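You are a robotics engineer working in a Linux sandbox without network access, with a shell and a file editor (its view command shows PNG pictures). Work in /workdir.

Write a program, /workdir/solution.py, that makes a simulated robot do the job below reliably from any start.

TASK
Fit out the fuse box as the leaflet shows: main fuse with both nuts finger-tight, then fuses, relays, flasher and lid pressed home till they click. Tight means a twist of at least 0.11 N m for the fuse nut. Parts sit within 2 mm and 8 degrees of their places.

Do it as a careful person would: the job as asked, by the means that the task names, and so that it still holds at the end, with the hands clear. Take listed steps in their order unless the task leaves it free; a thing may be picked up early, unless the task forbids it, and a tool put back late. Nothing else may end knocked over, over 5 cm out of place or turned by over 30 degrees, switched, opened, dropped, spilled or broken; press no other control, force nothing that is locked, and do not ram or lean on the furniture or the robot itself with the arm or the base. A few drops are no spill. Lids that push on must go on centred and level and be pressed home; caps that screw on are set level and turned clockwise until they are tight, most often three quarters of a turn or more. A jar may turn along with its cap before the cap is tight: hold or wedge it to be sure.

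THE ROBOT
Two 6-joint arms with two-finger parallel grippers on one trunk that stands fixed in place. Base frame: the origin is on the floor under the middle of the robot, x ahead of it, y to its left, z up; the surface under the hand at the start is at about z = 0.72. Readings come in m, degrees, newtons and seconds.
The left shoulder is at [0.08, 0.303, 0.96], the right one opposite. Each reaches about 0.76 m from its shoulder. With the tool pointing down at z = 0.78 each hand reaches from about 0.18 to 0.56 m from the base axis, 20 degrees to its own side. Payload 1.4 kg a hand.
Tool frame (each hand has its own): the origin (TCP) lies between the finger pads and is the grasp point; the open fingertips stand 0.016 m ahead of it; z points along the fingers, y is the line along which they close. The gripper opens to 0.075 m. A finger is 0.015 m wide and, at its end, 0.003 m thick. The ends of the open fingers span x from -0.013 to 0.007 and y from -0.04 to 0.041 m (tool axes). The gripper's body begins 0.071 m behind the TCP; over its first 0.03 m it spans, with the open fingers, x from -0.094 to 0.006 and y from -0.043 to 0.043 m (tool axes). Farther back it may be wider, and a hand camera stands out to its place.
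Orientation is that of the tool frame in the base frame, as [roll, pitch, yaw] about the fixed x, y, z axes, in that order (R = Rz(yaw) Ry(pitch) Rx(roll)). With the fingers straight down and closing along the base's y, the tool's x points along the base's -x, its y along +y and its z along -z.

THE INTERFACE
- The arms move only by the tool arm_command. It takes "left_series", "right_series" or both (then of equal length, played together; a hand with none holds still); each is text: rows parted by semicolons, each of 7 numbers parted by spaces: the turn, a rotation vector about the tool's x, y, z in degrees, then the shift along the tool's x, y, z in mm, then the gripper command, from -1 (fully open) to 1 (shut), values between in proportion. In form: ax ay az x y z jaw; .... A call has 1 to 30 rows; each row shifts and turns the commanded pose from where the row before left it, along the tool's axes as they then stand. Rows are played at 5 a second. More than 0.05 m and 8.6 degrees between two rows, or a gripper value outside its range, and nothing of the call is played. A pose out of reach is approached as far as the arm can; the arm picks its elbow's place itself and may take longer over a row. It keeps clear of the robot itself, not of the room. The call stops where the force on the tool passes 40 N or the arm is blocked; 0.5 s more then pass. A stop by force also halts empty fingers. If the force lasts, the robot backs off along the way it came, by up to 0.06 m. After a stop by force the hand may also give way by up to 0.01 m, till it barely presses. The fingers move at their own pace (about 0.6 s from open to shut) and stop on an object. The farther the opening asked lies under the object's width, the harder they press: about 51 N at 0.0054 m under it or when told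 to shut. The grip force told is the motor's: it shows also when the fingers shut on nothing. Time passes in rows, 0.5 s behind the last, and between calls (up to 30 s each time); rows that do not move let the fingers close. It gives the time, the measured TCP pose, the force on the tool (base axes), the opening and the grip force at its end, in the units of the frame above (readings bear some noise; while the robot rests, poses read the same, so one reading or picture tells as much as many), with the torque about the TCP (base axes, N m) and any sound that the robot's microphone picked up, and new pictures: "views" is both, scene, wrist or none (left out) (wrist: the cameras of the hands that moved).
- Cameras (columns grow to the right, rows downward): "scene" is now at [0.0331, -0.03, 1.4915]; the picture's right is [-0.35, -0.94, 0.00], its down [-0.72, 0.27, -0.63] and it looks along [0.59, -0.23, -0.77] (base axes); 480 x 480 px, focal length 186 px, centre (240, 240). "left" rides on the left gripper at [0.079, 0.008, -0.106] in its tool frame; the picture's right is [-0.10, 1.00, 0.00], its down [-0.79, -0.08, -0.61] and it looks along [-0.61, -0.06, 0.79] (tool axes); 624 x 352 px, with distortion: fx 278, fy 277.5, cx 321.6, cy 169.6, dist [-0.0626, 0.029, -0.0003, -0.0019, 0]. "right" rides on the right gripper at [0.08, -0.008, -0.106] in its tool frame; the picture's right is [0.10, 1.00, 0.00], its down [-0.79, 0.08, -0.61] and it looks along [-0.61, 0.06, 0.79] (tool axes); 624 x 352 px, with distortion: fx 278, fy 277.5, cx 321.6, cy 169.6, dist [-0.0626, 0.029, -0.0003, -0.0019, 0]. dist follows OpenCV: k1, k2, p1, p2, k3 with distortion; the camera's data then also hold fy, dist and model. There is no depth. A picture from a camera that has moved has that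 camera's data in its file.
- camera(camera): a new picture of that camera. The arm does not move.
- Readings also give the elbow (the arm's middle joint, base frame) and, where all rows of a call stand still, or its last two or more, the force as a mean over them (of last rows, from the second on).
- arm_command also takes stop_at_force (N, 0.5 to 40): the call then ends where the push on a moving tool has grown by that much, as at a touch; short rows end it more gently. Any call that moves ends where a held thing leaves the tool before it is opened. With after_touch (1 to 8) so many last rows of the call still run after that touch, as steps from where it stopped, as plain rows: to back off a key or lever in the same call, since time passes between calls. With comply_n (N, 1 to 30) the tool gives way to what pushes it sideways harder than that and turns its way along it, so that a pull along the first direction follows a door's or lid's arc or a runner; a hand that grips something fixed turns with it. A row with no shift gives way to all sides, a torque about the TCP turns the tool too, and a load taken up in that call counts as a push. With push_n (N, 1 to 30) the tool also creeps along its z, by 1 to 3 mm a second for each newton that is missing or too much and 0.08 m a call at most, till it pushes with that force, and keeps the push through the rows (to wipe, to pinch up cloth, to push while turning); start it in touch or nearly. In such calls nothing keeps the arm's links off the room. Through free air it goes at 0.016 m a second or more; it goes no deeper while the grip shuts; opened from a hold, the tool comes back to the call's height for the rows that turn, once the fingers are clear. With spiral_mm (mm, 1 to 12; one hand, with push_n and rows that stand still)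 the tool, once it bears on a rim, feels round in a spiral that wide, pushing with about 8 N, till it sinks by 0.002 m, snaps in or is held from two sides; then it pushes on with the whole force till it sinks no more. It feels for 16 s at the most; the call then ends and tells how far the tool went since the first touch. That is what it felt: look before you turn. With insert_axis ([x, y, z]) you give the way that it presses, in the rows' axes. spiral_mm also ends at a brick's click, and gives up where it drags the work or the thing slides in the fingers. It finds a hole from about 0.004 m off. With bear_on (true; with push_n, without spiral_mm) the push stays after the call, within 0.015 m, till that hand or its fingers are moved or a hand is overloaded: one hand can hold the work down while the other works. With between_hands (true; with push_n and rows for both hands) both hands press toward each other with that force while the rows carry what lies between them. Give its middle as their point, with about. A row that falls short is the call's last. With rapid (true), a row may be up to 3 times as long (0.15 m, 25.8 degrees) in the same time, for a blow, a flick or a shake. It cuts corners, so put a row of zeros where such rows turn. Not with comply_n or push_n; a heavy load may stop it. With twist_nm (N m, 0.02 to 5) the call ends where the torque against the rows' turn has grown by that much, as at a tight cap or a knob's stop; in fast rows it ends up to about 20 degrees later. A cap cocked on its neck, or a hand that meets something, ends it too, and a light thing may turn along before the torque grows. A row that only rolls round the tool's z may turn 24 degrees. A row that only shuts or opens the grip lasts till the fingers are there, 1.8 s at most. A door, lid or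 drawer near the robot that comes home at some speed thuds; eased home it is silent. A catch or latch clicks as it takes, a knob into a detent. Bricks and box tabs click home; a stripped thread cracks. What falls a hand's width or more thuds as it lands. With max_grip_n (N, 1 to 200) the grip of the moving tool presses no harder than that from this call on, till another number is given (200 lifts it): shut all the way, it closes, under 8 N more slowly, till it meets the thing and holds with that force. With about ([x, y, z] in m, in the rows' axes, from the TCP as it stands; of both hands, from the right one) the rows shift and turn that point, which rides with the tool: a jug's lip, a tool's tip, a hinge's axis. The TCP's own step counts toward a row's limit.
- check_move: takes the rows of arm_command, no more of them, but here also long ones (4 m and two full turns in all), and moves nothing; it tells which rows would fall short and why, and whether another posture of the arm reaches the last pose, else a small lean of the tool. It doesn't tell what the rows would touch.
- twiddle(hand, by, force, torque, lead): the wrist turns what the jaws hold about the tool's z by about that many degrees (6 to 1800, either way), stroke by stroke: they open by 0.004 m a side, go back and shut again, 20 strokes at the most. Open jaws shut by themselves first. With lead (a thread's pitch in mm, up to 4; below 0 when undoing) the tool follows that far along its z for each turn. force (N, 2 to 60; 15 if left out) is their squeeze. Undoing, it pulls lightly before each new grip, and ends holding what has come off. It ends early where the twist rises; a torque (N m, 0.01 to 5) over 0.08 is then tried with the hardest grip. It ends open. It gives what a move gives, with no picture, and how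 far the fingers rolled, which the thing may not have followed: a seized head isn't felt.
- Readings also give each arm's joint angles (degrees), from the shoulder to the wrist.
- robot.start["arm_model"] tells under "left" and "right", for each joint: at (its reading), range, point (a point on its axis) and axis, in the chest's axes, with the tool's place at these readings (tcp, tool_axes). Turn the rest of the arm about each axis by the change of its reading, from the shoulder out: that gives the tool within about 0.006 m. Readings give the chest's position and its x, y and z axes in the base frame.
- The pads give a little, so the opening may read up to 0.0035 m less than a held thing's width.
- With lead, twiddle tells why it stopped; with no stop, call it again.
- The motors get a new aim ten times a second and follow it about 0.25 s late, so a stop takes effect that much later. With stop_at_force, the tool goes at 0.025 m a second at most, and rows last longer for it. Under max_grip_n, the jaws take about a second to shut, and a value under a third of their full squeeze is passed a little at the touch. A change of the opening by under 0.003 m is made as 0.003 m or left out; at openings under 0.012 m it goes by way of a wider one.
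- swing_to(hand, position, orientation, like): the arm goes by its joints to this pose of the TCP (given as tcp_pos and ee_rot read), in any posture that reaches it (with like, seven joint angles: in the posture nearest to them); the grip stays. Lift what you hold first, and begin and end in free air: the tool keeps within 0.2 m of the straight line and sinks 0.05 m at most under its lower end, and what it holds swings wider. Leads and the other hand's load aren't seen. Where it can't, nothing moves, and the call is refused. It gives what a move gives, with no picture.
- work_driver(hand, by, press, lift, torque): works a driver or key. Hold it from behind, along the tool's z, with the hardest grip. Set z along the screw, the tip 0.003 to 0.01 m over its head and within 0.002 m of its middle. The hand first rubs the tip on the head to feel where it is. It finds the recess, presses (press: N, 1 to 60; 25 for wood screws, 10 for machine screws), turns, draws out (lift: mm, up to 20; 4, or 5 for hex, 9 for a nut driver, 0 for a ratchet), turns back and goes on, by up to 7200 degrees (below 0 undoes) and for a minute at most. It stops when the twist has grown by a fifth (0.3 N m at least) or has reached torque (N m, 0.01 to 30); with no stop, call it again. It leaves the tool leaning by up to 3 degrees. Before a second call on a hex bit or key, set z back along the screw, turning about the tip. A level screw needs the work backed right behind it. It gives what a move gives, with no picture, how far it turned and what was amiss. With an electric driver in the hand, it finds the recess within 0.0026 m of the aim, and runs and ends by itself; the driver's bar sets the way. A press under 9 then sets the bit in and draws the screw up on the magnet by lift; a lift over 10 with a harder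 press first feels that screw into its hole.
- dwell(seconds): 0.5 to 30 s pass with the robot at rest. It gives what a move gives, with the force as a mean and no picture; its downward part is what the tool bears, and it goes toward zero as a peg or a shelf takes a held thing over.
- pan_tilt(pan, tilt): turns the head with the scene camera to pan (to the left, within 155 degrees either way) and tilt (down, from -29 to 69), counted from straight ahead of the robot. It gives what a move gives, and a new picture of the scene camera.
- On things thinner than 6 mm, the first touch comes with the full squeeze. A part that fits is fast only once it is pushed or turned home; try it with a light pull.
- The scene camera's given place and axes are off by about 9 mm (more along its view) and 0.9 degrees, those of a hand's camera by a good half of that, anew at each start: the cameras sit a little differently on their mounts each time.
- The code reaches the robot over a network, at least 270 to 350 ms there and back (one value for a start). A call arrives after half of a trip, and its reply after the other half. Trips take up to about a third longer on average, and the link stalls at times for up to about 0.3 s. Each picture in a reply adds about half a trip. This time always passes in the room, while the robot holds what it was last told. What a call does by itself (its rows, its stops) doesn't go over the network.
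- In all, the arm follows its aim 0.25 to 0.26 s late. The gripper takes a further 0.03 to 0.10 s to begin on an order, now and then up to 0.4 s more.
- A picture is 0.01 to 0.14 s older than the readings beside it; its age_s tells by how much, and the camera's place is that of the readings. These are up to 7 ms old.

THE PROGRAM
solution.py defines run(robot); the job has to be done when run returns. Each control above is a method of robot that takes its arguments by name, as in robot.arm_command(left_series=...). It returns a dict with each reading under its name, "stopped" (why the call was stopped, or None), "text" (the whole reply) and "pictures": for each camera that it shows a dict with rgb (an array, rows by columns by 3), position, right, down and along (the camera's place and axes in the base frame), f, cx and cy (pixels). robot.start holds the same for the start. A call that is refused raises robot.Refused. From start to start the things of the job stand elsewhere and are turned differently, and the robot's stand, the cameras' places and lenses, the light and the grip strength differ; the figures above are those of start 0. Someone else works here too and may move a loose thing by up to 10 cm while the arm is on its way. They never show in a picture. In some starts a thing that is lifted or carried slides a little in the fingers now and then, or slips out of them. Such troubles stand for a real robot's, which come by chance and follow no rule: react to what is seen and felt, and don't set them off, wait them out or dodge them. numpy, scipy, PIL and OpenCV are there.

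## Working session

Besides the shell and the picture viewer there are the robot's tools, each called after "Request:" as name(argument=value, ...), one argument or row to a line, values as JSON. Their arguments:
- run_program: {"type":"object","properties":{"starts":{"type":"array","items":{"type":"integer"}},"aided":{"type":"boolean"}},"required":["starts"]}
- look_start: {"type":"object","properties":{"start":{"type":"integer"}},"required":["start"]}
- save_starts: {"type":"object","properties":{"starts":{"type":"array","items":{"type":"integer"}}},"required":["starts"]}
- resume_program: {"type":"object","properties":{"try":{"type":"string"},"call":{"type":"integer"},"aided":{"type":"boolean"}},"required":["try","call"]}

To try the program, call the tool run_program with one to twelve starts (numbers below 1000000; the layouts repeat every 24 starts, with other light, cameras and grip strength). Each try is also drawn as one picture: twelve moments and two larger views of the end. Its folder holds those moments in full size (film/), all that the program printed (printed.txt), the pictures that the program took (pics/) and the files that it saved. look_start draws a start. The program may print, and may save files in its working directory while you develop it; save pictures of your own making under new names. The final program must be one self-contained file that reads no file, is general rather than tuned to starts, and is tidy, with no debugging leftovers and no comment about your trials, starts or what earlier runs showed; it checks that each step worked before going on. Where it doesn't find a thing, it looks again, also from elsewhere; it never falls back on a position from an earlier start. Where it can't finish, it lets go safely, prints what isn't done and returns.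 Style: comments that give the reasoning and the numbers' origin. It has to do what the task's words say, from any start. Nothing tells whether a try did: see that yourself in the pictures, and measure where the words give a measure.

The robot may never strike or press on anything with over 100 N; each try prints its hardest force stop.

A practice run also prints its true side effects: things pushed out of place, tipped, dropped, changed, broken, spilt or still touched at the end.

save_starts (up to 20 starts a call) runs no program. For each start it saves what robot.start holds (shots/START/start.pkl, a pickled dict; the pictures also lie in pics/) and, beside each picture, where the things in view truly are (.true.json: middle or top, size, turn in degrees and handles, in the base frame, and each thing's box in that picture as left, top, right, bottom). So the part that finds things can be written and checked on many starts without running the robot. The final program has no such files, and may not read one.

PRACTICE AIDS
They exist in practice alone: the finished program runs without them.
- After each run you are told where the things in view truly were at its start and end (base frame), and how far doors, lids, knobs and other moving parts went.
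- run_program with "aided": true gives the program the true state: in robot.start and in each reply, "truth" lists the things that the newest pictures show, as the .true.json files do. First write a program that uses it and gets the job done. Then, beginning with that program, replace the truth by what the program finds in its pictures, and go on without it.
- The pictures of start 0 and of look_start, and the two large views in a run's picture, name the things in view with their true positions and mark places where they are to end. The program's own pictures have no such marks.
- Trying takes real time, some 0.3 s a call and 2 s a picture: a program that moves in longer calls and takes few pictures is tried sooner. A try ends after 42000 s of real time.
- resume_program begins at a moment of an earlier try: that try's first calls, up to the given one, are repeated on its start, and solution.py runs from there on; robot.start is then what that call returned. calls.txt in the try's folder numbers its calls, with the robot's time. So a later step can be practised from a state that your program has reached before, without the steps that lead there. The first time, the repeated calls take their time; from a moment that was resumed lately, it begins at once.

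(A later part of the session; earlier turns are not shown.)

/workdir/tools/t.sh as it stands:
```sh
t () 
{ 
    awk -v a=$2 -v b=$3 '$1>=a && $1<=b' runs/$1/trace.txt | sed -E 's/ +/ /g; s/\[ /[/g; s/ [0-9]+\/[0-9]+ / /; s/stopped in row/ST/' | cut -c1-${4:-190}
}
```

```bash
cd /workdir && cat src/s3k_kinds.py | sed -n 1,167p; cat src/s5_room.py
```

```text
# ---------------------------------------------------------------- the parts
# A part's frame has its origin in the middle of its body; when it is fitted, its axes are the box's,
# and its head points up.  Sizes were measured with the hand cameras.

X, Y, Z = np.eye(3)
# The flat of a finger near its tip, in the tool frame.
PAD = np.array([(x, 0, 16 - s) for s in np.arange(0, 26, 0.5) for x in np.arange(6, -7.1 - 1.1 * s, -0.5)]) * MM


class Grip:
    """A way to hold a part: closing along `across` from the side `up`, with the tool leaning by `lean`.

    The fingers reach `depth` under the part's face.  They are `aside` from its middle, or else they
    leave `out` of its head free for the other hand.  `G` is the tool's pose in the part's frame.
    """

    def __init__(self, kind, up, across, lean, depth, out=None, aside=0.0):
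        if kind.name == "main" and abs(across[1]) > 0.5:
            depth = min(depth, 9 * MM)                                      # clear of the holes in its tabs
        self.touch = depth > np.ptp(kind.body.corners @ up) - 0.5 * MM      # the fingertips go down to the bench
        self.up, self.lean, self.depth, self.out = up, lean, depth, out
        corners = kind.shape.corners if abs(across[2]) > 0.5 else kind.body.corners
        low, high = (corners @ across).min(), (corners @ across).max()
        self.width = high - low
        R = rot((0, -lean, 0))
        pad = PAD @ R.T
        sunk = depth - pad[:, 2].max()
        touching = pad[pad[:, 2] + sunk > 0, 0]
        along = -max(touching.mean(), touching.max() - 12.5 * MM) if out is None else kind.half[2] - out - touching.max()
        face = pose(up * (kind.body.corners @ up).max() + across * (low + high) / 2, np.array([np.cross(up, across), across, -up]).T)
        self.G = face @ pose((along + aside, 0, sunk), R)
        self.cost = abs(lean) / (30 * DEG) + 3 * (1 - depth / kind.deepest(up)) + 0.7 * abs(across[2]) + abs(aside) / (6 * MM)


class Kind:
    """A sort of part.

    ups    directions that can point up when it lies, one of each set that looks alike
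    depth  how far below its head the fingers hold it when they fit it (mm)
    entry  how far above its seat it first meets the box (mm)
    turns  how many turns about its z fit its seat
    """

    def __init__(self, name, solids, ups, depth, entry, turns=2):
        self.name, self.shape, self.ups = name, Shape(solids, name == "flasher"), np.array(ups, float)
        self.body, self.colour = solids[0], solids[0].colour
        self.opaque = Shape(solids[:1], False) if name == "lid" else self.shape
        self.half = self.body.corners.max(0)
        self.thinnest = 2 * self.half.min() - 3.5 * MM        # the least opening of fingers that hold it: the pads give
        self.depth, self.entry = depth * MM, entry * MM
        self.hover = 42 * MM if name == "lid" else self.entry + 12 * MM        # the lid has to clear the relays
        self.foot = self.shape.low * Z
        self.turns = np.array([turn(z=2 * np.pi * k / turns) for k in range(turns)])
        self.flat = name in ("nut", "main", "lid")        # fitted as it lies; the others lie on their side

    def resting(self, up, x, y, yaw, level):
        """Poses on a level surface; `yaw` is the heading of the head, or else of the part's x."""
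        ahead = X if abs(up[2]) > 0.5 else unit(Z - up[2] * up)
        R = Rotation.from_rotvec(np.multiply.outer(yaw, UP)).as_matrix() @ np.array([ahead, np.cross(up, ahead), up])
        corners = self.body.corners if self.name == "blade" else self.shape.corners
        return poses(np.stack(np.broadcast_arrays(x, y, level - (corners @ up).min()), -1), R)

    def up(self, T):
        """The direction of the part that points up at the pose T."""
        if self.name == "flasher" and abs(T[2, 2]) < 0.7:
            return unit(T[2, :3] * (1, 1, 0))
        normals = self.body.planes[:, :3]
        return normals[(normals @ T[2, :3]).argmax()].round(6)

    def acrosses(self, up):
        """The directions along which the fingers can close, coming from `up`."""
        if abs(up[2]) < 0.5:
            lines = [np.cross(Z, up), Z]
        elif self.name == "nut":
            lines = [rot((0, 0, k * 60 * DEG)) @ Y for k in range(3)]
        else:
            lines = [Y, X]
        if self.name == "main" and up[2] < 0.5:        # its tabs are in the way
            lines = lines[1:]
        return [sign * line for line in lines for sign in (1, -1)]

    def deepest(self, up):
        """How deep the fingers go for a part that lies on the bench."""
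        height = np.ptp(self.shape.corners @ up)
        return self.depth if up[2] > 0.5 else height if height < 8 * MM else min(height - 2 * MM, 21 * MM)

    def top_grips(self):
        """Grips for fitting it."""
        return [Grip(self, Z, across, lean * DEG, self.depth) for across in self.acrosses(Z) for lean in (0, 10, 20, 30, 40, 48, -15, -30)]

    def offering_grips(self, up):
        """Grips that leave its head free for the other hand."""
        out = min(self.depth + 2.5 * MM, 1.22 * self.half[2])
        if up[2] < -0.5:
            return [Grip(self, up, Y, -30 * DEG, 2 * self.half[2] - out)]        # the hands cannot face each other squarely
        return [Grip(self, up, np.cross(Z, up), lean * DEG, self.deepest(up), out) for lean in (0, -15, -30, 12)]

    def prying_grips(self):
        """Grips by its ends, right down to what it is plugged into."""
        return [Grip(self, Z, across, 0.0, 2 * self.half[2]) for across in (X, -X)]

    def any_grips(self, up, asides=(0,)):
        """Grips for moving it."""
        return [Grip(self, up, across, lean * DEG, self.deepest(up) * share, aside=aside * MM) for aside in asides
                for across in self.acrosses(up) for lean in (0, 15, 30, 40, 50, -20, -37, -40) for share in (1.0, 0.7)]


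def centred(size, colour, at=(0, 0, 0)):
    return brick(np.array(at) - np.array(size) / 2, np.array(at) + np.array(size) / 2, colour)


def blade(colour):
    pins = [centred((5.2, 0.7, 6.5), "neutral", (x, 0, -9.4)) for x in (-4.65, 4.65)]
    return Kind("blade", [centred((19.1, 5.1, 12.3), colour)] + pins, [Y, X, Z], 7, 6.5)


def cartridge(colour):
    return Kind("cartridge", [centred((12, 14, 22), colour)], [X, Y, Z], 6, 12.5)


def relay(colour):
    pins = [centred((0.8, 6.3, 11), "warm", (8.4, 0, -18))]
    pins += [centred((6.3, 0.8, 11), "warm", (x, y, -18)) for x, y in ((0, 8.4), (0, -8.4), (-8.0, 0))]
    return Kind("relay", [centred((28, 28, 25), colour)] + pins, [-Y, -Z, Z], 11, 11, turns=1)


KINDS = {**{colour + " blade": blade(colour) for colour in ("red", "blue", "yellow", "green", "warm")},
         **{colour + " cartridge": cartridge(colour) for colour in ("pink", "green")},
         **{colour + " relay": relay(colour) for colour in ("neutral", "blue")},
         "flasher": Kind("flasher", [prism(14, -10, 13, "neutral"), prism(14, -13, -10, "black")]
                         + [centred((6.3, 0.8, 11), "warm", (0, y, -18.5)) for y in (-5, 5)], [Y, -Z, Z], 11, 11),
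         "nut": Kind("nut", [prism(7.5, -5, 5, "neutral", 6)], [Z, Y], 10, 14.2, turns=24),
         "main": Kind("main", [centred((18, 26, 12), "neutral")] + [centred((16, 21, 1.5), "warm", (0, y, -5.25)) for y in (-23.5, 23.5)],
                      [Z, -Z, X], 12, 16),
         "lid": Kind("lid", [centred((14.5, 50, 14), "dark"), brick((-71, -98.5, -52), (71, 98.5, -7), None)], [Z], 11.5, 5.5)}


class Part:
    """One part of the job.  `seat` is its pose in the box frame when it is fitted."""

    def __init__(self, name, kind, x, y, z, black=None):
        self.name, self.kind, self.seat = name, KINDS[kind], shift(x * MM, y * MM, z * MM)
        self.black = black      # what tells the horn relay from the pump relay
        self.shade = 0.0        # how dark it looked
        self.T = self.source = None        # where it was last seen, and where it was last lifted from
        self.turned = 0.0       # how far a nut has been screwed on
        self.shunned = []       # places where it could not be laid down
        self.ends = None        # how much lettering its head and its foot have shown from near
        self.upset = False      # whether it may lie on any of its faces
        self.doubted = np.inf   # the place where a near view did not show it
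        self.fitted = self.done = self.reread = False


def parts_list():
    """The parts in the order of the leaflet."""
    blades = [("10 A", "red"), ("15 A", "blue"), ("20 A", "yellow"), ("10 A", "red"),
              ("30 A", "green"), ("15 A", "blue"), ("5 A", "warm"), ("20 A", "yellow")]
    return [Part("main fuse", "main", 0.5, -43, 9.3), Part("left nut", "nut", 0.5, -18, 9.8), Part("right nut", "nut", 0.5, -68, 9.8),
            Part("30 A cartridge", "pink cartridge", 0.6, 74, -1.5), Part("40 A cartridge", "green cartridge", 0.6, 36, -1.5),
            Part("horn relay", "neutral relay", 43.5, 70.1, 12.5, True), Part("fan relay", "blue relay", 43.5, 23.1, 12.5),
            Part("pump relay", "neutral relay", 43.5, -23.9, 12.5, False), Part("flasher", "flasher", 43.5, -70, 13),
            *[Part("%s fuse of slot %d" % (rating, k + 1), colour + " blade", -43.4, 70 - 20 * k, 6.15)
              for k, (rating, colour) in enumerate(blades)],
            Part("lid", "lid", 0, 0, 46.5)]


# ---------------------------------------------------------------- moving about the bench

PLATE = brick((-100, -520, 820), (150, 520, 905), None)      # the part of the robot that carries the arms
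# The controller keeps the hands away from it.  By check_move, these bounds have over 20 mm to spare for fingers that reach under it.
GUARDS = [brick((-100, -520, 795), (x, 520, z), None) for x, z in ((178, 852), (138, 930))]
UNDER_PLATE = 0.19        # fingers that are nearer than this have no room to rise


def bounds(body, T):
    """A body at the pose T as an obstacle: the pose of its middle and its half size."""
    low, high = body.corners.min(0), body.corners.max(0)
    return T @ pose((low + high) / 2), (high - low) / 2


def clearances(T, points, radii, solids):
    """For each of the poses T, the least room between the points that ride on it and the solids."""
    room = np.full(len(T), 0.05, np.float32)
    world = points @ T[:, :3, :3].transpose(0, 2, 1).astype(np.float32) + T[:, None, :3, 3].astype(np.float32)
    low, high = world.min((0, 1), initial=9) - 0.1, world.max((0, 1), initial=-9) + 0.1
    for S, half in solids:
        extent = np.abs(S[:3, :3]) @ half
        if (S[:3, 3] + extent < low).any() or (S[:3, 3] - extent > high).any():
            continue
        outside = np.abs((world - S[:3, 3].astype(np.float32)) @ S[:3, :3].astype(np.float32)) - half.astype(np.float32)
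        inside = np.minimum(np.maximum(np.maximum(outside[..., 0], outside[..., 1]), outside[..., 2]), 0)
        np.maximum(outside, 0, out=outside)
        room = np.minimum(room, (np.sqrt(np.einsum("npd,npd->np", outside, outside)) + inside - radii).min(1))
    return room


def lowest(T, points, radii):
    """The least height of the points at the poses T.  5 mm of each radius are only for things that could slip between them."""
    return (T[..., 2, :3] @ points.T + T[..., 2, 3:] - (radii - 5 * MM).clip(0)).min(-1)


class Room:
    """What is known of the bench, and the moves that keep clear of it."""

    def __init__(self, robot):
        self.robot = robot
        self.hands = [Hand(robot, "left"), Hand(robot, "right")]
        self.bench = 0.72           # as the task gives it, until the pictures tell it better
        self.box = self.block = self.leaflet = None
        self.parts = parts_list()

    def nearest_first(self, point):
        return sorted(self.hands, key=lambda hand: np.linalg.norm(hand.shoulder - point))

    def other(self, hand):
        return self.hands[hand is self.hands[0]]

    def bodies(self, without=()):
        """The known things, each as a convex body and its pose."""
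        if self.leaflet is None:        # until the bench is known, keep high and in front
            bodies = [(brick((235, -400, -30), (500, 600, 300), None), self.box), (brick((-600, -900, -30), (600, 900, 35), None), self.box)]
        else:                           # another leaflet stands left of ours
            bodies = [(body, self.box) for body in [CASE, LEDGE, FLANGES, NEIGHBOUR] + BOLTS + POSTS]
            bodies += [(BLOCK, self.block), (LEAFLET, self.leaflet), (LEAFLET, self.leaflet @ shift(0.0, 0.74))]
        bodies += [(body, self.box) for body in WALLS]
        held = [hand.load for hand in self.hands]
        bodies += [(body, part.T) for part in self.parts if part.T is not None and part not in [*without, *held] for body in part.kind.shape.solids]
        under = max([0.0] + [UNDER_PLATE - 0.01 - part.T[0, 3] for part in without if part.T is not None])
        return bodies + [(body, shift(-min(under, 22 * MM))) for body in GUARDS]

    def solids(self, without=()):
        return [bounds(body, T) for body, T in self.bodies(without)]

    def room(self, hand, T, opening=None, without=(), floor=True):
        """Clearance of the gripper, and of what it holds, at each of the poses T."""
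        points, radii = gripper_points(round(hand.opening if opening is None else opening, 3))
        if hand.load is not None and hand.load not in without:
            skin = apply(hand.grip, hand.load.kind.shape.edges[0, ::3]).astype(np.float32)
            points, radii = np.vstack([points, skin]), np.r_[radii, np.zeros(len(skin), np.float32)]
        T = np.reshape(T, (-1, 4, 4))
        room = clearances(T, points, radii, self.solids(without))
        return np.minimum(room, lowest(T, points, radii) - self.bench) if floor else room

    def first_clear(self, hand, T, cost, needed, elbow=BENT, **options):
        """The postures for the poses T that are in reach and clear of things, cheapest first."""
        q = hand.postures(T, elbow)
        fine = np.flatnonzero(~np.isnan(q[:, 0]))
        fine = fine[np.argsort(cost(q)[fine])]
        for first in range(0, len(fine), 16):
            some = fine[first:first + 16]
            yield from q[some[self.room(hand, T[some], **options) > needed]]

    def raised(self, hand, T, up, needed):
        """A posture that has the tool `up` above the pose T, as a list; an empty one if there is none.
        A stretched arm can rise only by drawing in, one under the plate only by reaching out."""
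        above = poses(T[:3, 3] + up * (UP + np.outer((0, -0.4, -1, 1), unit((T[:3, 3] - hand.shoulder) * (1, 1, 0)))), T[:3, :3])
        q = hand.postures(above, STRETCHED, DEG)
        fine = ~np.isnan(q[:, 0])
        return [q[fine][np.minimum(self.room(hand, above[fine]), max(needed, 0)).argmax()]] if up > 0 and fine.any() else []

    def route(self, hand, goal):
        """A joint path to the posture `goal` that keeps 20 mm from everything where it can.  It rises
        over what is in the way; failing that, it swerves toward the middle, away from the walls."""
        ends, best = hand.tool([hand.q, goal]), (-np.inf, None)
        needed = min(20 * MM, self.room(hand, ends).min()) - 2 * MM
        for swerve in np.array([0, -12, -25]) * DEG * np.sign(hand.shoulder[1]):
            for rise in (0.0, 0.03, 0.06, 0.1, 0.15):
                first, last = (self.raised(hand, T, ends[:, 2, 3].min() + rise - T[2, 3], needed) for T in ends)
                path = np.array([q for a, b in itertools.pairwise([hand.q, *first, *last, goal]) for q in hand.arc(b, a)])
                path[:, 0] += swerve * hand.signs[0] * np.sin(np.linspace(0, np.pi, len(path) + 1)[1:])
                halves = (np.vstack([hand.q, path[:-1]]) + path) / 2
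                best = max(best, (self.room(hand, hand.tool([*path, *halves])).min(), list(path)), key=lambda option: option[0])
                if best[0] > needed:
                    break
            if best[0] >= min(needed, 4 * MM):
                return best[1]
        raise Trouble("no clear way for the %s arm" % hand.side)

    def travel(self, hand, goal, alone=True):
        if alone:
            self.park(self.other(hand))
        path = [hand.q.copy()] + self.route(hand, goal)
        try:
            hand.follow(path[1:])
        except Trouble:        # something is in the way: back off from it
            reached = int(np.linalg.norm(path - hand.q, axis=1).argmin())
            hand.follow(path[reached::-1][:4], learn=False)
            raise
        hand.rebase()

    def park(self, hand):
        """Out to the side, where the hand is in the way of neither the other one nor the head."""
        side = np.sign(hand.shoulder[1])
        goal = hand.solve(pose((0.25, side * 0.36, self.bench + 0.23), attitudes(-side * 15 * DEG)))
        if np.abs(goal - hand.q).max() > 4 * DEG:
            hand.follow(hand.arc(goal) if self.box is None else self.route(hand, goal))

    def view_poses(self, hand, target, distance, lean, roll, side=0.0, off=20 * DEG):
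        """Tool poses that show `target` from `distance`, `off` away from the fingers' direction."""
        R = attitudes(heading(target - hand.shoulder), lean, roll, side)
        sight = R @ [-np.sin(off), 0, np.cos(off)]
        return poses(target - sight * distance[:, None] - R @ hand.eye[:3, 3], R), sight

    def view_posture(self, hand, target, near, needed=25 * MM, way=-UP):
        """A posture that shows `target` from about the distance `near`, looking along `way`; or None."""
        distance, lean, roll, side = combinations(near * np.array([1, 1.15, 1.3, 1.5, 1.8]), np.arange(-30, 56, 5) * DEG,
                                                  np.arange(-90, 91, 30) * DEG, np.array([-15, 0, 15]) * DEG)
        T, sight = self.view_poses(hand, target, distance, lean, roll, side)
        way = unit(way - (max(0, 0.21 - target[0]) / 0.06, 0, 0))        # so that the plate does not hide it
        cost = np.log(distance / np.clip(sight @ way, 0.05, 1) ** 2) + 0.05 * np.abs(roll) + 0.2 * np.abs(side)
        return next(self.first_clear(hand, T, lambda q: cost + 0.1 * np.abs(q[:, 5] - hand.q[5]), needed), None)

    def look(self, hand):
        hand.play([hand.command], views="wrist")       # the arm creeps on for a moment after a move
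        return hand.view(hand.reply["pictures"][hand.side])

    def picture(self, hand, posture):
        """A view from a posture.  If the arm stops short, the view is as good for being known."""
        with contextlib.suppress(Trouble):
            self.travel(hand, posture)
        if np.abs(posture - hand.q).max() > 3 * DEG: log('PICTURE short', hand.stop, (posture - hand.q) / DEG)  #DBG
        return self.look(hand)

    def pictures(self, targets):
        """Views of points, each given with the way to look at it and the distance.  One hand does its share first."""
        views = []
        for hand in sorted(self.hands, key=lambda hand: abs(hand.tool()[1, 3])):
            own = [target for target in targets if self.nearest_first(target[0])[0] is hand]
            while own:
                point, way, near = own.pop(int(np.argmin([np.linalg.norm(target[0] - hand.tool()[:3, 3]) for target in own])))
                posture = self.view_posture(hand, point, near, way=way)
                if posture is not None:
                    views.append(self.picture(hand, posture))
        return views

    # -- finding the box, and calibrating the arms on it

    def scene(self, pan=0.0, tilt=55.0):
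        view = View(self.robot.pan_tilt(pan=pan, tilt=tilt)["pictures"]["scene"])
        keep_view(view)  #DBG
        return view

    def sight(self, hand, view):
        """Measures the box's marks in a picture, for the calibration."""
        seen = sight_box(view, self.box, loose=True) if len(hand.sightings) > 3 else None
        if seen is None:
            seen = sight_box(view, search_marks(view, self.box), loose=True)
        if seen is not None:
            view.rgb = view.free = None
            hand.sightings.append(view)
        return seen

    def find_box(self):
        for pan in (0.0, -20.0, 20.0):
            for box in box_candidates(self.scene(pan), self.bench):
                self.box = box
                hand = self.nearest_first(box[:3, 3])[0]
                posture = self.view_posture(hand, box[:3, 3], 0.28, 48 * MM)
                seen = None if posture is None else self.sight(hand, self.picture(hand, posture))
                if seen is not None:
                    self.box = calibrate([hand], box, self.bench)
                    return
                self.park(hand)
        raise Trouble("the fuse box was not found")

    def study_box(self, hand, bends, count):
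        """Looks at the box from postures that differ as much as they can with the elbow within `bends`."""
        if not hand.sightings:
            self.sight(hand, self.picture(hand, self.view_posture(hand, self.box[:3, 3], 0.28, 48 * MM)))
            self.box = calibrate([hand], self.box, self.bench)
        ranges = np.array([(-45, 45), (5, 80), bends, (-30, 82), (35, 145), (-110, 110)]) * DEG
        ranges[0] += hand.zeros[0] + hand.signs[0] * heading(self.box[:3, 3] - hand.shoulder)
        q = np.random.default_rng(0).uniform(*ranges.T, (20000, 6)).clip(*(hand.limits + np.array([6, -6]) * DEG).T)
        cameras = hand.tool(q) @ hand.eye
        rays = self.box[:3, 3] - cameras[:, :3, 3]
        (x, y, z), far = np.einsum("ni,nij->jn", rays, cameras[:, :3, :3]), np.linalg.norm(rays, axis=1)
        off = np.hypot(x / 0.55, (y + 0.1 * z) / 0.27) / z.clip(1e-3)        # from the part of the picture above the fingers
        cost = np.max([off, np.abs(far - 0.25) / 0.1, (1 + rays[:, 2] / far) / 0.38], 0)
        q = q[np.argsort(cost)[:min(25 * count, (cost < 1.6).sum())]]
        q, chosen = q[self.room(hand, hand.tool(q)) > 45 * MM], [view.q for view in hand.sightings]
        for _ in range(min(count, len(q))):
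            chosen.append(q[np.linalg.norm((q[:, None] - chosen) * (2, 1, 1, 1, 1, 0.5), axis=2).min(1).argmax()])
        chosen = chosen[len(hand.sightings):]
        while chosen:
            posture = chosen.pop(int(np.argmin([np.linalg.norm(q - hand.q) for q in chosen])))
            if self.sight(hand, self.picture(hand, posture)) is not None and len(hand.sightings) in (2, 4, 7):
                calibrate([hand], self.box, self.bench)
        self.box = calibrate(self.hands, self.box, self.bench)
```

```bash
cd /workdir && cat src/s4v_vision.py; cat tools/vv; tools/l 067_start103 2325 2360 'xx' 200 | head -50
```

```text
# ---------------------------------------------------------------- finding things in pictures
# Colours are told as logarithms against the bench's own colour, which cancels the light and the
# camera's cast: red over green, green over blue, brightness.

PALETTE = {"red": [(0.94, -0.02, -0.4), (0.6, -0.07, -0.1)], "pink": [(0.37, -0.32, 0.25)],
           "blue": [(-0.67, -0.62, -0.15), (-0.46, -0.63, -0.25), (-0.33, -0.45, 0.1)], "green": [(-0.77, 0.35, -0.25), (-0.5, 0.18, 0.0)],
           "yellow": [(0.08, 0.99, 0.0), (0.04, 0.62, 0.1), (0.08, 0.4, 0.65)], "warm": [(0.12, 0.2, 0.1), (0.3, 0.25, -0.1), (0.1, 0.35, -0.2)],
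           "neutral": [(-0.02, -0.08, -1.3), (-0.07, -0.17, -0.8), (-0.07, -0.17, -0.3), (-0.07, -0.16, 0.2)],
           "bench": [(0.0, 0.0, 0.1), (0.0, 0.0, -0.45)], "flange": [(-0.31, -0.27, -0.6)]}
BRIGHTNESS_WEIGHT = 0.12        # shadows change brightness eight times as much as they change hue
PRINTED = ("relay", "flasher", "cartridge")        # parts whose pose is read from their print
LETTERING = 0.06                # a cartridge's lettering darkens the middle of its head by more than this


def classify(view, bench, flanges):
    """For each colour, a map from 1 (surely not) to 255 (surely so); 128 where nothing is seen.
    The masks tell where the bench and the box's flanges should be.  The light changes from place to place."""
    logs = np.log(cv2.GaussianBlur(view.rgb, (0, 0), 0.6).astype(np.float32) + 8)
    known = bench if bench.sum() > 500 else view.free > 0
    logs -= np.median(logs[known][::7], 0)
    blue = logs[..., 2] - logs[..., 0]        # the clear lid tints what lies behind it
    blue -= np.percentile(blue[known][::7], 30)
    plain = (bench & (np.ptp(logs, axis=2) < 0.2))[::8, ::8, None].astype(np.float32)
    light = cv2.GaussianBlur(logs[::8, ::8] * plain, (0, 0), 6) / (cv2.GaussianBlur(plain, (0, 0), 6)[..., None] + 0.05)
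    logs -= cv2.resize(light, logs.shape[1::-1])
    planes = logs[..., 0] - logs[..., 1], logs[..., 1] - logs[..., 2], logs.mean(2)
    distances = np.sqrt([np.min([(planes[0] - a) ** 2 + (planes[1] - b) ** 2 + (BRIGHTNESS_WEIGHT * (planes[2] - c)) ** 2
                                 for a, b, c in samples], 0) for samples in PALETTE.values()])
    distances[-1] += ~flanges
    best, second = np.partition(distances, 1, axis=0)[:2]
    maps = {"dark": -5 * (planes[2] + 0.27), "shade": planes[2] / 2, "haze": 20 * (blue - 0.07)}
    for name, own in zip(list(PALETTE)[:-2], distances):
        rival = np.where(own == best, second, best)
        maps[name] = 2.5 * (rival - own) / (rival + own)
    maps["wood"] = np.minimum(maps["warm"], 20 * (planes[0] - 0.08))
    maps["black"] = np.minimum(maps["dark"], maps["neutral"])
    burnt = (view.rgb.astype(np.float32) - 244) / 6        # where a picture is burnt out, pink turns white and yellow pale
    pale = np.min([12 * (planes[0] + 0.08), -25 * (planes[1] + 0.07), 15 * (planes[2] - 0.1)], 0)
    maps["pink"] = np.max([maps["pink"], burnt[..., ::2].min(2), pale], 0)
    cream = np.minimum(25 * (planes[1] - planes[0] - 0.06), 15 * planes[2])        # yellow or tan in the lamp's glare
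    reddish = 25 * (planes[0] + 0.075 - 0.35 * planes[1])
    either = np.minimum(0, 10 * (planes[2] - 0.24))        # in full glare they are white
    maps["yellow"] = np.max([maps["yellow"], either, np.minimum(cream, 0.5 - reddish), np.minimum(burnt[..., 1], 20 * (planes[1] - 0.04))], 0)
    maps["warm"] = np.max([maps["warm"], either, np.minimum(cream, 0.5 + reddish)], 0)
    view.colours = {name: (128.5 + np.clip(values, -1, 1) * view.free * 127).astype(np.uint8) for name, values in maps.items()}


def evidence(views, points, colour):
    """For a grid of points, how surely they have a colour (-1 to 1); near and steep views count most."""
    total, weights = 0.0, 1.0
    for view in views:
        rays = (points - view.centre).astype(np.float32)
        uv = view.pixels(rays @ view.T[:3, :3].astype(np.float32))
        weight = view.sample(uv, view.free) * (rays @ view.T[:3, 2] > 0) * rays[..., 2] ** 2 / (rays ** 2).sum(-1) ** 2.5
        total, weights = total + weight * view.colour(uv, colour), weights + weight
    return (total / weights).astype(np.float32)


def coverage(shape, T, views):
    """For each of the shape's colours and the poses T: its area in the pictures, and how much of that
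    has the colour and has not."""
    sums = np.zeros((3, len(shape.skin), len(T)))
    ends = np.array([shape.solids[0].corners.min(0), shape.solids[0].corners.max(0)], np.float32)
    for view in views:
        M = (inv(view.T) @ T).astype(np.float32)
        towards = -np.einsum("nij,ni->nj", M[:, :3, :3], M[:, :3, 3])
        towards /= np.linalg.norm(towards, axis=1, keepdims=True)
        for k, (colour, (points, normals)) in enumerate(shape.skin.items()):
            area = (towards @ normals.T).clip(0)
            some = area.any(0)
            points, normals, area = points[some], normals[some], area[:, some]
            if k > 0:        # pins may lie behind the body
                reach = (ends[:, None, None] - points) / (towards[:, None] + 1e-9)
                area *= reach.min(0).max(-1).clip(0) > reach.max(0).min(-1)
            if len(points):
                match = area * view.colour(view.pixels(points @ M[:, :3, :3].transpose(0, 2, 1) + M[:, None, :3, 3]), colour)
                if k == 0 and shape.shiny:        # metal is grey where it mirrors the ceiling, but not where it mirrors the bench
                    up, n = T[:, 2, :3].astype(np.float32), normals / np.linalg.norm(normals, axis=1, keepdims=True)
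                    rising = 2 * (towards @ n.T) * (up @ n.T) > (towards * up).sum(1, keepdims=True)
                    area, match = area * rising, np.where(rising, match, -0.5 * match.clip(0))
                sums[:, k] += area.sum(1), match.clip(0).sum(1), -match.clip(None, 0).sum(1)
    return sums


def agreement(shape, T, views):
    _, right, wrong = coverage(shape, T, views)
    return (right - wrong).sum(0)


def overlap(shape, T, views):
    """How well a pose accounts for a patch of colour, from 0 to 1: the colour fills it and ends at it,
    and the pins are where they should be.  What is unseen counts half against it."""
    size = 1 + min(0.5, 10 * MM / np.ptp(np.vstack([points for points, _ in shape.skin.values()]), axis=0).max())
    sums = coverage(shape, np.array([T, T @ np.diag([size, size, size, 1])]), views) + 1e-9
    doubt = np.array([20, 6, 14]) * MM ** 2        # pins that hardly show tell little
    body, pins = [2 * part[1] / part.sum() for part in (sums[:, :max(1, len(shape.skin) - 1), 0].sum(1), sums[:, -1, 0] + doubt)]
    own, wider = sums[1].sum(0)
    beyond = np.clip((wider * size ** 2 - own) / (own * (size ** 2 - 1)), 0, 1)
    weight = 0.6 if shape.solids[0].colour == "neutral" else 0.2        # much else is grey
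    return body * (1 - weight * max(0, 1 - pins / 0.4)) * (1 - beyond)


def evolve(score, T, spread, rounds=5, count=100, mend=lambda T: T):
    """Random search for the pose that scores best, from the poses T, along the base's axes."""
    random, T = np.random.default_rng(0), mend(T)
    values = score(T)
    for k in range(rounds):
        best = np.argsort(-values)[:6]
        d = random.normal(size=(count, 6)) * spread * 0.62 ** k
        parents = T[best[np.arange(count) % len(best)]]
        children = mend(poses(parents[:, :3, 3] + d[:, :3], Rotation.from_rotvec(d[:, 3:]).as_matrix() @ parents[:, :3, :3]))
        T, values = np.concatenate([T[best], children]), np.r_[values[best], score(children)]
    return T[values.argmax()]


def visible_edges(shape, T, view, covers):
    """The shape's edge points that the view shows, their directions, and weights: an outline is
    seen more surely than a crease."""
    points, directions, one, two = shape.edges
    eye = apply(inv(T), view.centre)
    front = [((eye - points) * n).sum(1) > 0 for n in (one, two)]
    weights = np.where(front[0] != front[1], 1.0, 0.4 * (front[0] & ((one * two).sum(1) < 0.7)))
    keep = np.flatnonzero(weights)
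    for solid, S in [(solid, T) for solid in shape.solids] + list(covers):
        keep = keep[~solid.hides(apply(inv(S) @ T, points[keep]), apply(inv(S), view.centre))]
    if len(keep):
        keep = keep[view.sample(view.project(apply(T, points[keep]))[None], view.free)[0] > 0]
    return points[keep], directions[keep], weights[keep]


def edge_profiles(view, T, points, directions, offsets):
    """The pictures' contrast across the edges, at the given offsets in pixels."""
    uv = view.project(apply(T, points))
    along = view.project(apply(T, points + 0.1 * MM * directions)) - uv
    along /= np.linalg.norm(along, axis=1, keepdims=True) + 1e-12
    across = along[:, ::-1] * (1, -1)
    line = uv[:, None] + across[:, None] * offsets[:, None]
    step = sum(np.sqrt(view.sample(line + (k * along + 0.6 * side * across)[:, None]) + 4) * side for k in (-1, 0, 1) for side in (-1, 1))
    return uv, across, np.linalg.norm(step, axis=2) / 3


def fit_edges(shape, T, views, spread, axes=np.eye(3), covers=(), reach=3.0):
    """Draws a pose onto the edges in the pictures.  `spread` tells how far it may be off, along and
    about `axes`.  Returns the pose and the mean contrast along the edges."""
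    F = pose(T[:3, 3], axes)
    offsets = np.arange(-2.5 * reach, 2.5 * reach + 0.1, 0.5)

    def place(x):
        return F @ pose(x[:3] * spread[:3], rot(x[3:] * spread[3:])) @ inv(F) @ T

    x, contrast = np.zeros(6), 0.0
    for widths in (reach * np.array([1, 1, 0.7, 0.7]), np.array([1.4, 1.4, 1.0, 1.0, 1.0])):
        here, rows = place(x), []
        for view in views:
            points, directions, weights = visible_edges(shape, here, view, covers)
            if len(points):
                uv, across, profiles = edge_profiles(view, here, points, directions, offsets)
                J = [((view.project(apply(place(x + 0.01 * e), points)) - uv) * across).sum(1) * 100 for e in np.eye(6)]
                rows.append(np.c_[np.transpose(J), weights, profiles])
        if not rows:
            return T, 0.0
        J, weights, profiles = np.hsplit(np.vstack(rows), [6, 7])
        start, weights = x.copy(), weights[:, 0]
        for width in np.repeat(widths, 2):
            gap = offsets - (J @ (x - start))[:, None]
            pull = profiles ** 3 * np.exp(-0.5 * (gap / width) ** 2)
            strength = np.cbrt(pull.max(1))
            w = weights * np.minimum(strength / (np.median(strength) + 1e-9), 1) ** 2 / width ** 2
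            error = (pull * gap).sum(1) / (pull.sum(1) + 1e-12)
            x += np.linalg.solve(J.T * w @ J + np.eye(6), J.T @ (w * error) - x)
        contrast = np.average(np.minimum(strength, 1.5), weights=weights)
    return place(x), contrast


def match_edges(shape, T, views, covers, shifts):
    """For each of the shifts of the pose T, the mean contrast along the shape's edges.  The views share
    one camera pose, and only what is an edge in all of them counts."""
    points, directions, weights = visible_edges(shape, T, views[0], covers)
    if not len(points):
        return np.zeros(len(shifts))
    offsets = np.arange(-16, 16.1, 0.25)
    uv, across, profiles = zip(*[edge_profiles(view, T, points, directions, offsets) for view in views])
    moved = ((views[0].project(apply(T, points) + shifts[:, None]) - uv[0]) * across[0]).sum(-1)
    contrast = np.log(1 + np.min(profiles, 0) / 0.3)        # so that print counts little more than a faint crease
    shares = weights[:, None] * across[0] ** 4        # the upright edges together count as much as the level ones
    return contrast[np.arange(len(points)), np.searchsorted(offsets[:-1] + 0.125, moved)] @ (shares / (shares.sum(0) + 1)).sum(1)


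def crispness(shape, T, views):
    return np.mean([match_edges(shape, T, [view], (), np.zeros((1, 3))) for view in views])


def slide(T, start, view, spread, axes=np.eye(3)):
    """One picture hardly tells distance: moves T along its line of sight to where it best agrees with
    the pose `start`, which may be off by `spread` along `axes`."""
    ray = T[:3, 3] - view.centre
    along, off = ray @ axes / spread, (T - start)[:3, 3] @ axes / spread
    return pose(-ray * (off @ along) / (along @ along)) @ T


def head_print(kind, T, views, covers):
    """The logarithm of the brightness on and around a part's head, in cells of 0.5 mm; None if no view
    shows that face well."""
    steps = np.arange(-40, 41) * 0.5 * MM
    face = apply(T, grid(steps, steps, kind.half[2]))
    spots = apply(T, grid(*np.outer(kind.half[:2], (-0.6, 0, 0.6)), kind.half[2])).reshape(-1, 3)
    best, sharpest = None, 2.0        # some 2 mm a pixel
    for view in views:
        ray = view.centre - face[40, 40]
        slant = unit(ray) @ T[:3, 2]
        if (slant > max(0.3, sharpest * np.linalg.norm(ray)) and ray @ view.T[:3, 2] < 0
                and view.sample(view.project(spots)[None], view.free).min() > 0.9
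                and not any(body.hides(apply(inv(S), spots), apply(inv(S), view.centre)).any() for body, S in covers)):
            best, sharpest = view, slant / np.linalg.norm(ray)
    return None if best is None else np.log(cv2.GaussianBlur(best.sample(best.project(face)).max(-1), (0, 0), 1.0) + 8)


def lettering(face):
    """How much darker a band across the middle of a face is than the bands 3.5 mm to either side."""
    bands = [cv2.blur(image, (15, 3))[:, 38:43] for image in (face, face.T.copy())]
    return max((np.minimum(band[29:38], band[43:52]) - band[36:45]).max() for band in bands)


def read_print(kind, T, views, covers=(), ends=None):
    """Turns a pose to suit the print: a relay's white bar marks its front, the line on the flasher
    runs across its pins, and only its lettering tells a cartridge's head from its foot.  The list
    `ends` keeps how much of it either end has shown, since glare can make it faint."""
    head = head_print(kind, T, views, covers) if kind.name in PRINTED else None
    if kind.name == "cartridge":
        flipped, ends = T @ turn(x=np.pi), ends or [LETTERING] * 2
        here, there = (last if face is None else lettering(face) for last, face in zip(ends, (head, head_print(kind, flipped, views, covers))))
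        log('print', kind.colour, '%.3f %.3f' % (here, there))  #DBG
        ends[:] = max(here, there), min(here, there)
        return flipped if there > here else T
    if head is None:
        return T
    x, y, _ = np.moveaxis(grid(*[np.arange(-35, 36) * 0.5] * 2), -1, 0)
    ink = cv2.morphologyEx(head, cv2.MORPH_TOPHAT if kind.name == "relay" else cv2.MORPH_BLACKHAT, np.ones((15, 15)))

    def match(mask):
        return cv2.matchTemplate(ink, (mask / np.abs(mask).sum()).astype(np.float32), cv2.TM_CCORR).max()

    if kind.name == "relay":
        bar = (np.abs(y) < 8) * (1.0 * (np.abs(x + 11) < 1.7) - (np.abs(x + 5.5) < 1.7))
        log('print', kind.colour, np.array([match(np.rot90(bar, k)) for k in range(4)]))  #DBG
        return T @ turn(z=np.pi / 2 * np.argmax([match(np.rot90(bar, k)) for k in range(4)]))
    angles = np.arange(-90, 90, 1.5) * DEG
    lines = [np.exp(-(x * np.cos(a) + y * np.sin(a)) ** 2 / 1.5) * (x * x + y * y < 81) for a in angles]
    log('print flasher', angles[np.argmax([match(line) for line in lines])] / DEG, max([match(line) for line in lines]))  #DBG
    return T @ turn(z=angles[np.argmax([match(line) for line in lines])])
#!/usr/bin/env python3
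# vv RUN cols n1 n2 ... -> pics/a.png (whole views)
import sys,glob,pickle,cv2,numpy as np;sys.path.insert(0,'/workdir/tools');from mont import mont
ims=[]
for a in sys.argv[3:]:
    r,n=a.split(':') if ':' in a else (sys.argv[1],a)
    run=sorted(glob.glob('/workdir/runs/'+r+('' if 'start' in r else '_*')))[-1]
    d=pickle.load(open('%s/v/%04d.pkl'%(run,int(n)),'rb'));im=np.ascontiguousarray(cv2.imdecode(d['rgb'],-1)[:,:,::-1]);im=cv2.resize(im,(624,352));cv2.putText(im,n+d['side'][0],(4,16),0,.5,(0,255,255));ims.append(im)
mont(ims,int(sys.argv[2]))
[2325 660 5042] box [5 7 8 9 10 11 12 13] [0.62 -0.11 -0.58 0.2 -0.04 -0.06]
[2325 660 5042] at [-0.06 -1.06 0 ] [-0.41 0.42 0.35] [0.12 0.32 6.36] heard: snap
[2327 661 5047] RESULT 20 A#8
[2327 661 5047] checkpoint done 20 A#8
[2327 661 5047] PICK lid left [0 0 1] [0 1 0] 30 0 0.0115 0.0660
[2332 662 5061] locate lid 0.96 shown 1.00 True [-0.21 0.85 -0.04] [0.02 0.65 -0.47]
[2338 662 5071] settled 5 [0.54 0.21 1.79] elbow 44
[2339 663 5072] locate lid 0.97 shown 1.00 True [0.15 -0.1 0.03] [-0.01 -0.39 -0.61]
[2345 663 5082] settled 5 [-0.56 -0.43 -0.16] elbow 45
[2346 663 5083] shut left 0.0494 0.0500
[2350 663 5093] TROUBLE the left arm was stopped: stopped in row 11 (left hand): the held thing left the tool; the commanded pose is now the measured one 
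[2350 663 5093] checkpoint trouble
```

View /workdir/runs/067_start103/film/11_6248s.png

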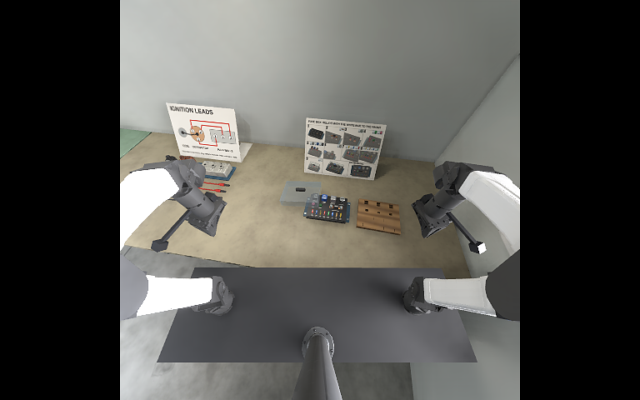

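```bash
cd /workdir && tools/l 067_start103 2350 2520 'xx' 200 | head -40; source tools/t.sh; t 067_start103 2345 2352 260; tools/vv 067_start103 2 663 664 665 666 667 668
```

```text
[2350 663 5093] TROUBLE the left arm was stopped: stopped in row 11 (left hand): the held thing left the tool; the commanded pose is now the measured one 
[2350 663 5093] checkpoint trouble
[2445 693 5282] faces lid [0.99 1.49]
[2445 693 5282] faces lid [0.01 1 ]
[2445 693 5282] faces lid [0.23 1.06]
[2445 693 5282] cand dark lid 0.58 [56.91 163.24 23.75] True -0.31
[2449 694 5300] faces lid [0.24 0.76]
[2449 694 5300] faces lid [0.01 1 ]
[2449 694 5300] faces lid [0.23 1.06]
[2449 694 5300] faces lid [0.24 0.76]
[2449 694 5300] faces lid [0.01 1 ]
[2449 694 5300] faces lid [0.23 1.06]
2345 5081.5 send l tip [645.23 220.71 769.64] q [8.3 68.5 44.69 39.99 93.13 5.42] F [0.6 -0.4 -0.5] M [0. 0.01 -0.01] op 0.0658 0.1 
2346 5083.2 send l tip [645.23 220.4 769.72] q [8.31 68.49 44.69 39.99 93.08 5.43] F [0.19 0.34 0.31] M [-0.08 0. 0.02] op 0.0494 52.9 
2347 5085.7 send l tip [632.75 221.33 802.1 ] q [8.38 64.13 45.42 45.11 93.11 5.5 ] F [-4.5 1.7 -1.7] M [0.02 -0.01 0.03] op 0.0491 50.4 
2348 5089.5 send l tip [538.21 21.79 862.94] q [31.89 53.49 51.49 50.79 101.89 22.21] F [1.2 -0.6 -0.2] M [0.02 0.01 -0.01] op 0.0 40.6 ST 11 (left hand): the held thing left the tool; the commanded pose is now the measured one stopped in row 11 (left hand): t
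2349 5090.6 rebase l tip [537.9 21.26 862.86] q [31.96 53.49 51.49 50.79 101.91 22.24] F [0.5 0. 0.9] M [0.03 0.05 0.01] op 0.0 40.3 
2350 5093.1 send l tip [599.64 127.46 865.19] q [18.82 57.71 43.4 53.41 97.29 13.09] F [-1.5 0.6 -0.3] M [-0.02 -0.05 0.03] op 0.0 40.5 
2351 5094.2 send l tip [599.76 127.73 865.28] q [18.82 57.68 43.46 53.35 97.4 13.09] F [0.1 0.1 0.8] M [-0.02 0. 0. ] op 0.0 40.8 
2352 5095.7 send l tip [600.01 128.15 865.18] q [18.78 57.68 43.49 53.3 97.41 13.11] F [0.08 -0.01 -0.2 ] M [-0.03 -0.01 0.01] op 0.006 0.0 
```

View /workdir/pics/a.png

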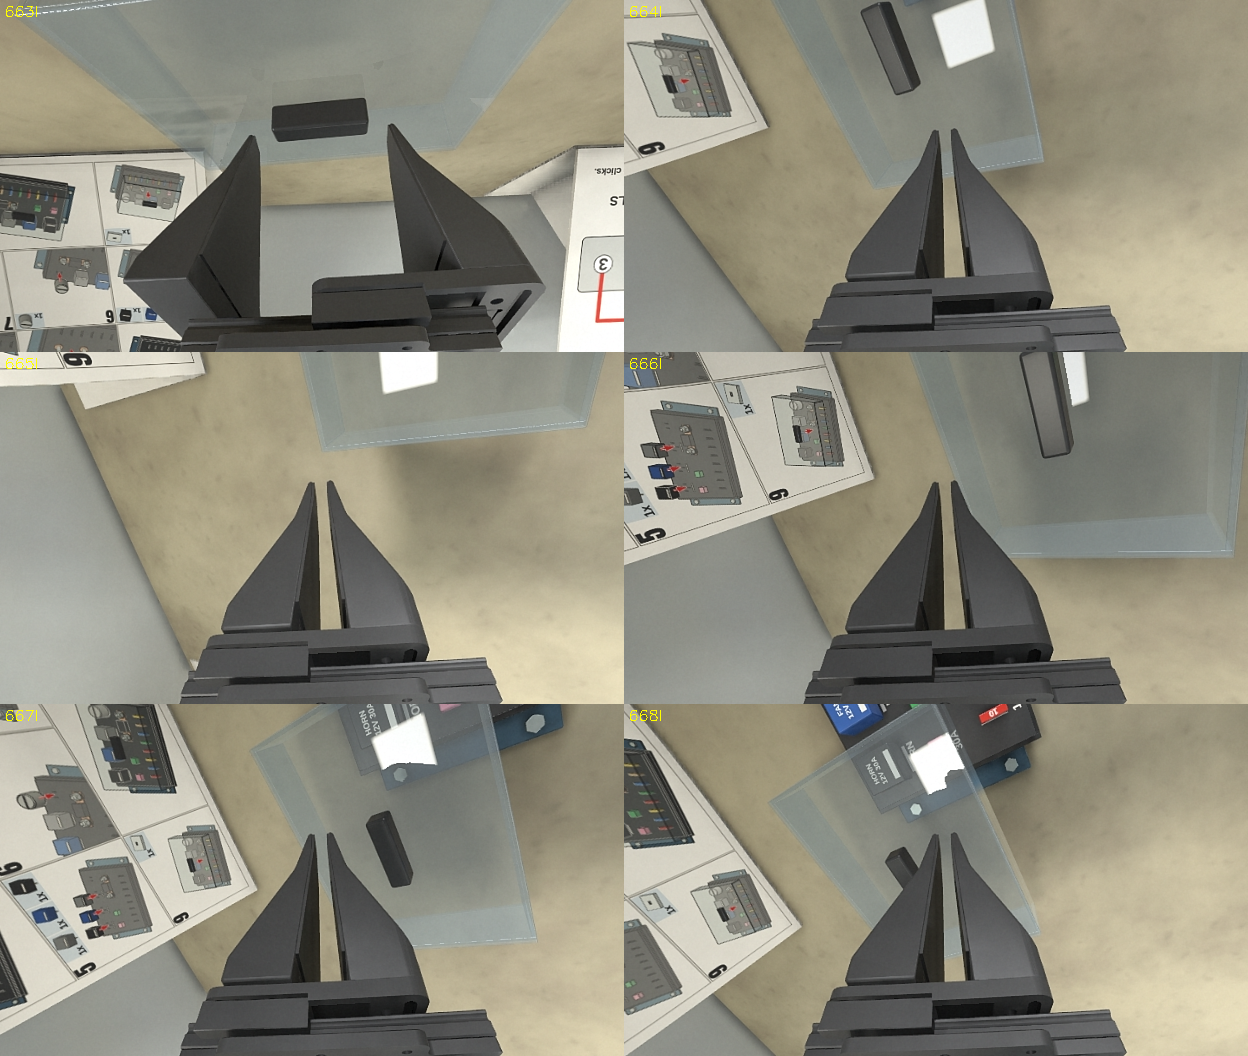

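```bash
cd /workdir && for d in runs/059_* runs/064_* runs/065_* runs/066_* runs/067_*; do if [ -f $d/log.txt ]; then echo "$(basename $d): $(grep -h 'PICK lid' $d/log.txt | cut -d']' -f2- | tr '\n' ';') slips: $(grep -c 'left the tool' $d/trace.txt 2>/dev/null) / $(grep -c 'TROUBLE' $d/log.txt)"; fi; done
```

```text
059_start49:  PICK lid left [0. 0. 1.] [-1.  0.  0.] 10 0 0.0115 0.0305; slips: 0 / 2
059_start51:  PICK lid left [-0. -0.  1.] [1. 0. 0.] 0 0 0.0115 0.0305; PICK lid right [0. 0. 1.] [1. 0. 0.] 20 0 0.0115 0.0305; slips: 3 / 3
059_start69:  PICK lid left [-0. -0.  1.] [0. 1. 0.] 30 0 0.0115 0.0660; PICK lid right [0. 0. 1.] [1. 0. 0.] 0 0 0.0115 0.0305; slips: 0 / 1
059_start72:  PICK lid left [-0. -0.  1.] [-1.  0.  0.] 50 0 0.0115 0.0305; PICK lid right [0. 0. 1.] [ 0. -1.  0.] 20 0 0.0115 0.0660; PICK lid right [0. 0. 1.] [0. 1. 0.] 20 0 0.0115 0.0660; slips: 4 / 4
059_start74:  slips: 3 / 11
059_start82:  PICK lid left [0. 0. 1.] [0. 1. 0.] 30 0 0.0115 0.0660; slips: 0 / 1
059_start84:  PICK lid left [-0. -0.  1.] [-1.  0.  0.] 50 0 0.0115 0.0305; PICK lid left [0. 0. 1.] [ 0. -1.  0.] 48 0 0.0115 0.0660; slips: 0 / 2
059_start95:  slips: 3 / 6
064_start1004:  PICK lid right [-0. -0.  1.] [-1.  0.  0.] 15 0 0.0115 0.0305; PICK lid right [-0. -0.  1.] [-1.  0.  0.] 15 0 0.0115 0.0305; PICK lid right [-0. -0.  1.] [-1.  0.  0.] 15 0 0.0115 0.0305; PICK lid right [-0. -0.  1.] [-1.  0.  0.] 15 0 0.0115 0.0305; PICK lid right [-0. -0.  1.] [ 0. -1.  0.] -37 0 0.0115 0.0660; PICK lid right [-0. -0.  1.] [0. 1. 0.] -20 0 0.0115 0.0660; PICK lid right [0. 0. 1.] [-1.  0.  0.] 30 0 0.0115 0.0305; PICK lid right [0. 0. 1.] [1. 0. 0.] 30 0 0.0115 0.0305; PICK lid right [-0. -0.  1.] [0. 1. 0.] -20 0 0.0115 0.0660; slips: 0 / 40
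064_start1006:  PICK lid left [-0. -0.  1.] [1. 0. 0.] 30 0 0.0115 0.0305; PICK lid left [-0. -0.  1.] [1. 0. 0.] 15 0 0.0115 0.0305; PICK lid right [0. 0. 1.] [1. 0. 0.] 20 0 0.0115 0.0305; slips: 4 / 1
064_start1010:  slips: 2 / 3
064_start1025:  PICK lid left [0. 0. 1.] [0. 1. 0.] 20 0 0.0115 0.0660; slips: 2 / 0
064_start1030:  PICK lid left [-0. -0.  1.] [1. 0. 0.] 30 0 0.0115 0.0305; PICK lid right [0. 0. 1.] [1. 0. 0.] 20 0 0.0115 0.0305; slips: 0 / 0
064_start1045:  PICK lid left [-0. -0.  1.] [-1.  0.  0.] 30 0 0.0115 0.0305; PICK lid right [0. 0. 1.] [1. 0. 0.] 0 0 0.0115 0.0305; slips: 0 / 2
064_start1050:  PICK lid left [0. 0. 1.] [-1.  0.  0.] 0 0 0.0115 0.0305; slips: 1 / 0
064_start1055:  PICK lid left [-0. -0.  1.] [1. 0. 0.] 0 0 0.0115 0.0305; PICK lid right [0. 0. 1.] [-1.  0.  0.] 20 0 0.0115 0.0305; slips: 2 / 3
065_start1004:  PICK lid left [-0. -0.  1.] [-1.  0.  0.] 50 0 0.0115 0.0305; PICK lid right [0. 0. 1.] [1. 0. 0.] 10 0 0.0115 0.0305; slips: 0 / 0
066_start1006:  slips: 1 / 1
066_start1010:  slips: 0 / 1
066_start1025:  slips: 0 / 0
066_start1050:  slips: 0 / 1
067_start100:  PICK lid left [0. 0. 1.] [-1.  0.  0.] 10 0 0.0115 0.0305; slips: 1 / 2
067_start101:  PICK lid left [-0. -0.  1.] [0. 1. 0.] 30 0 0.0115 0.0660; PICK lid left [0. 0. 1.] [0. 1. 0.] 30 0 0.0115 0.0660; PICK lid left [0. 0. 1.] [0. 1. 0.] 30 0 0.0115 0.0660; PICK lid left [0. 0. 1.] [0. 1. 0.] 30 0 0.0115 0.0660; slips: 4 / 4
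067_start102:  PICK lid left [0. 0. 1.] [1. 0. 0.] 0 0 0.0115 0.0305; slips: 0 / 0
067_start103:  PICK lid left [0. 0. 1.] [0. 1. 0.] 30 0 0.0115 0.0660; slips: 1 / 3
067_start104:  PICK lid left [-0. -0.  1.] [1. 0. 0.] 30 0 0.0115 0.0305; PICK lid right [0. 0. 1.] [1. 0. 0.] 10 0 0.0115 0.0305; slips: 0 / 1
067_start105:  PICK lid left [0. 0. 1.] [1. 0. 0.] 0 0 0.0115 0.0305; slips: 0 / 0
067_start106:  PICK lid left [0. 0. 1.] [ 0. -1.  0.] 30 0 0.0115 0.0660; slips: 1 / 1
067_start107:  PICK lid left [0. 0. 1.] [0. 1. 0.] 20 0 0.0115 0.0660; slips: 4 / 0
```

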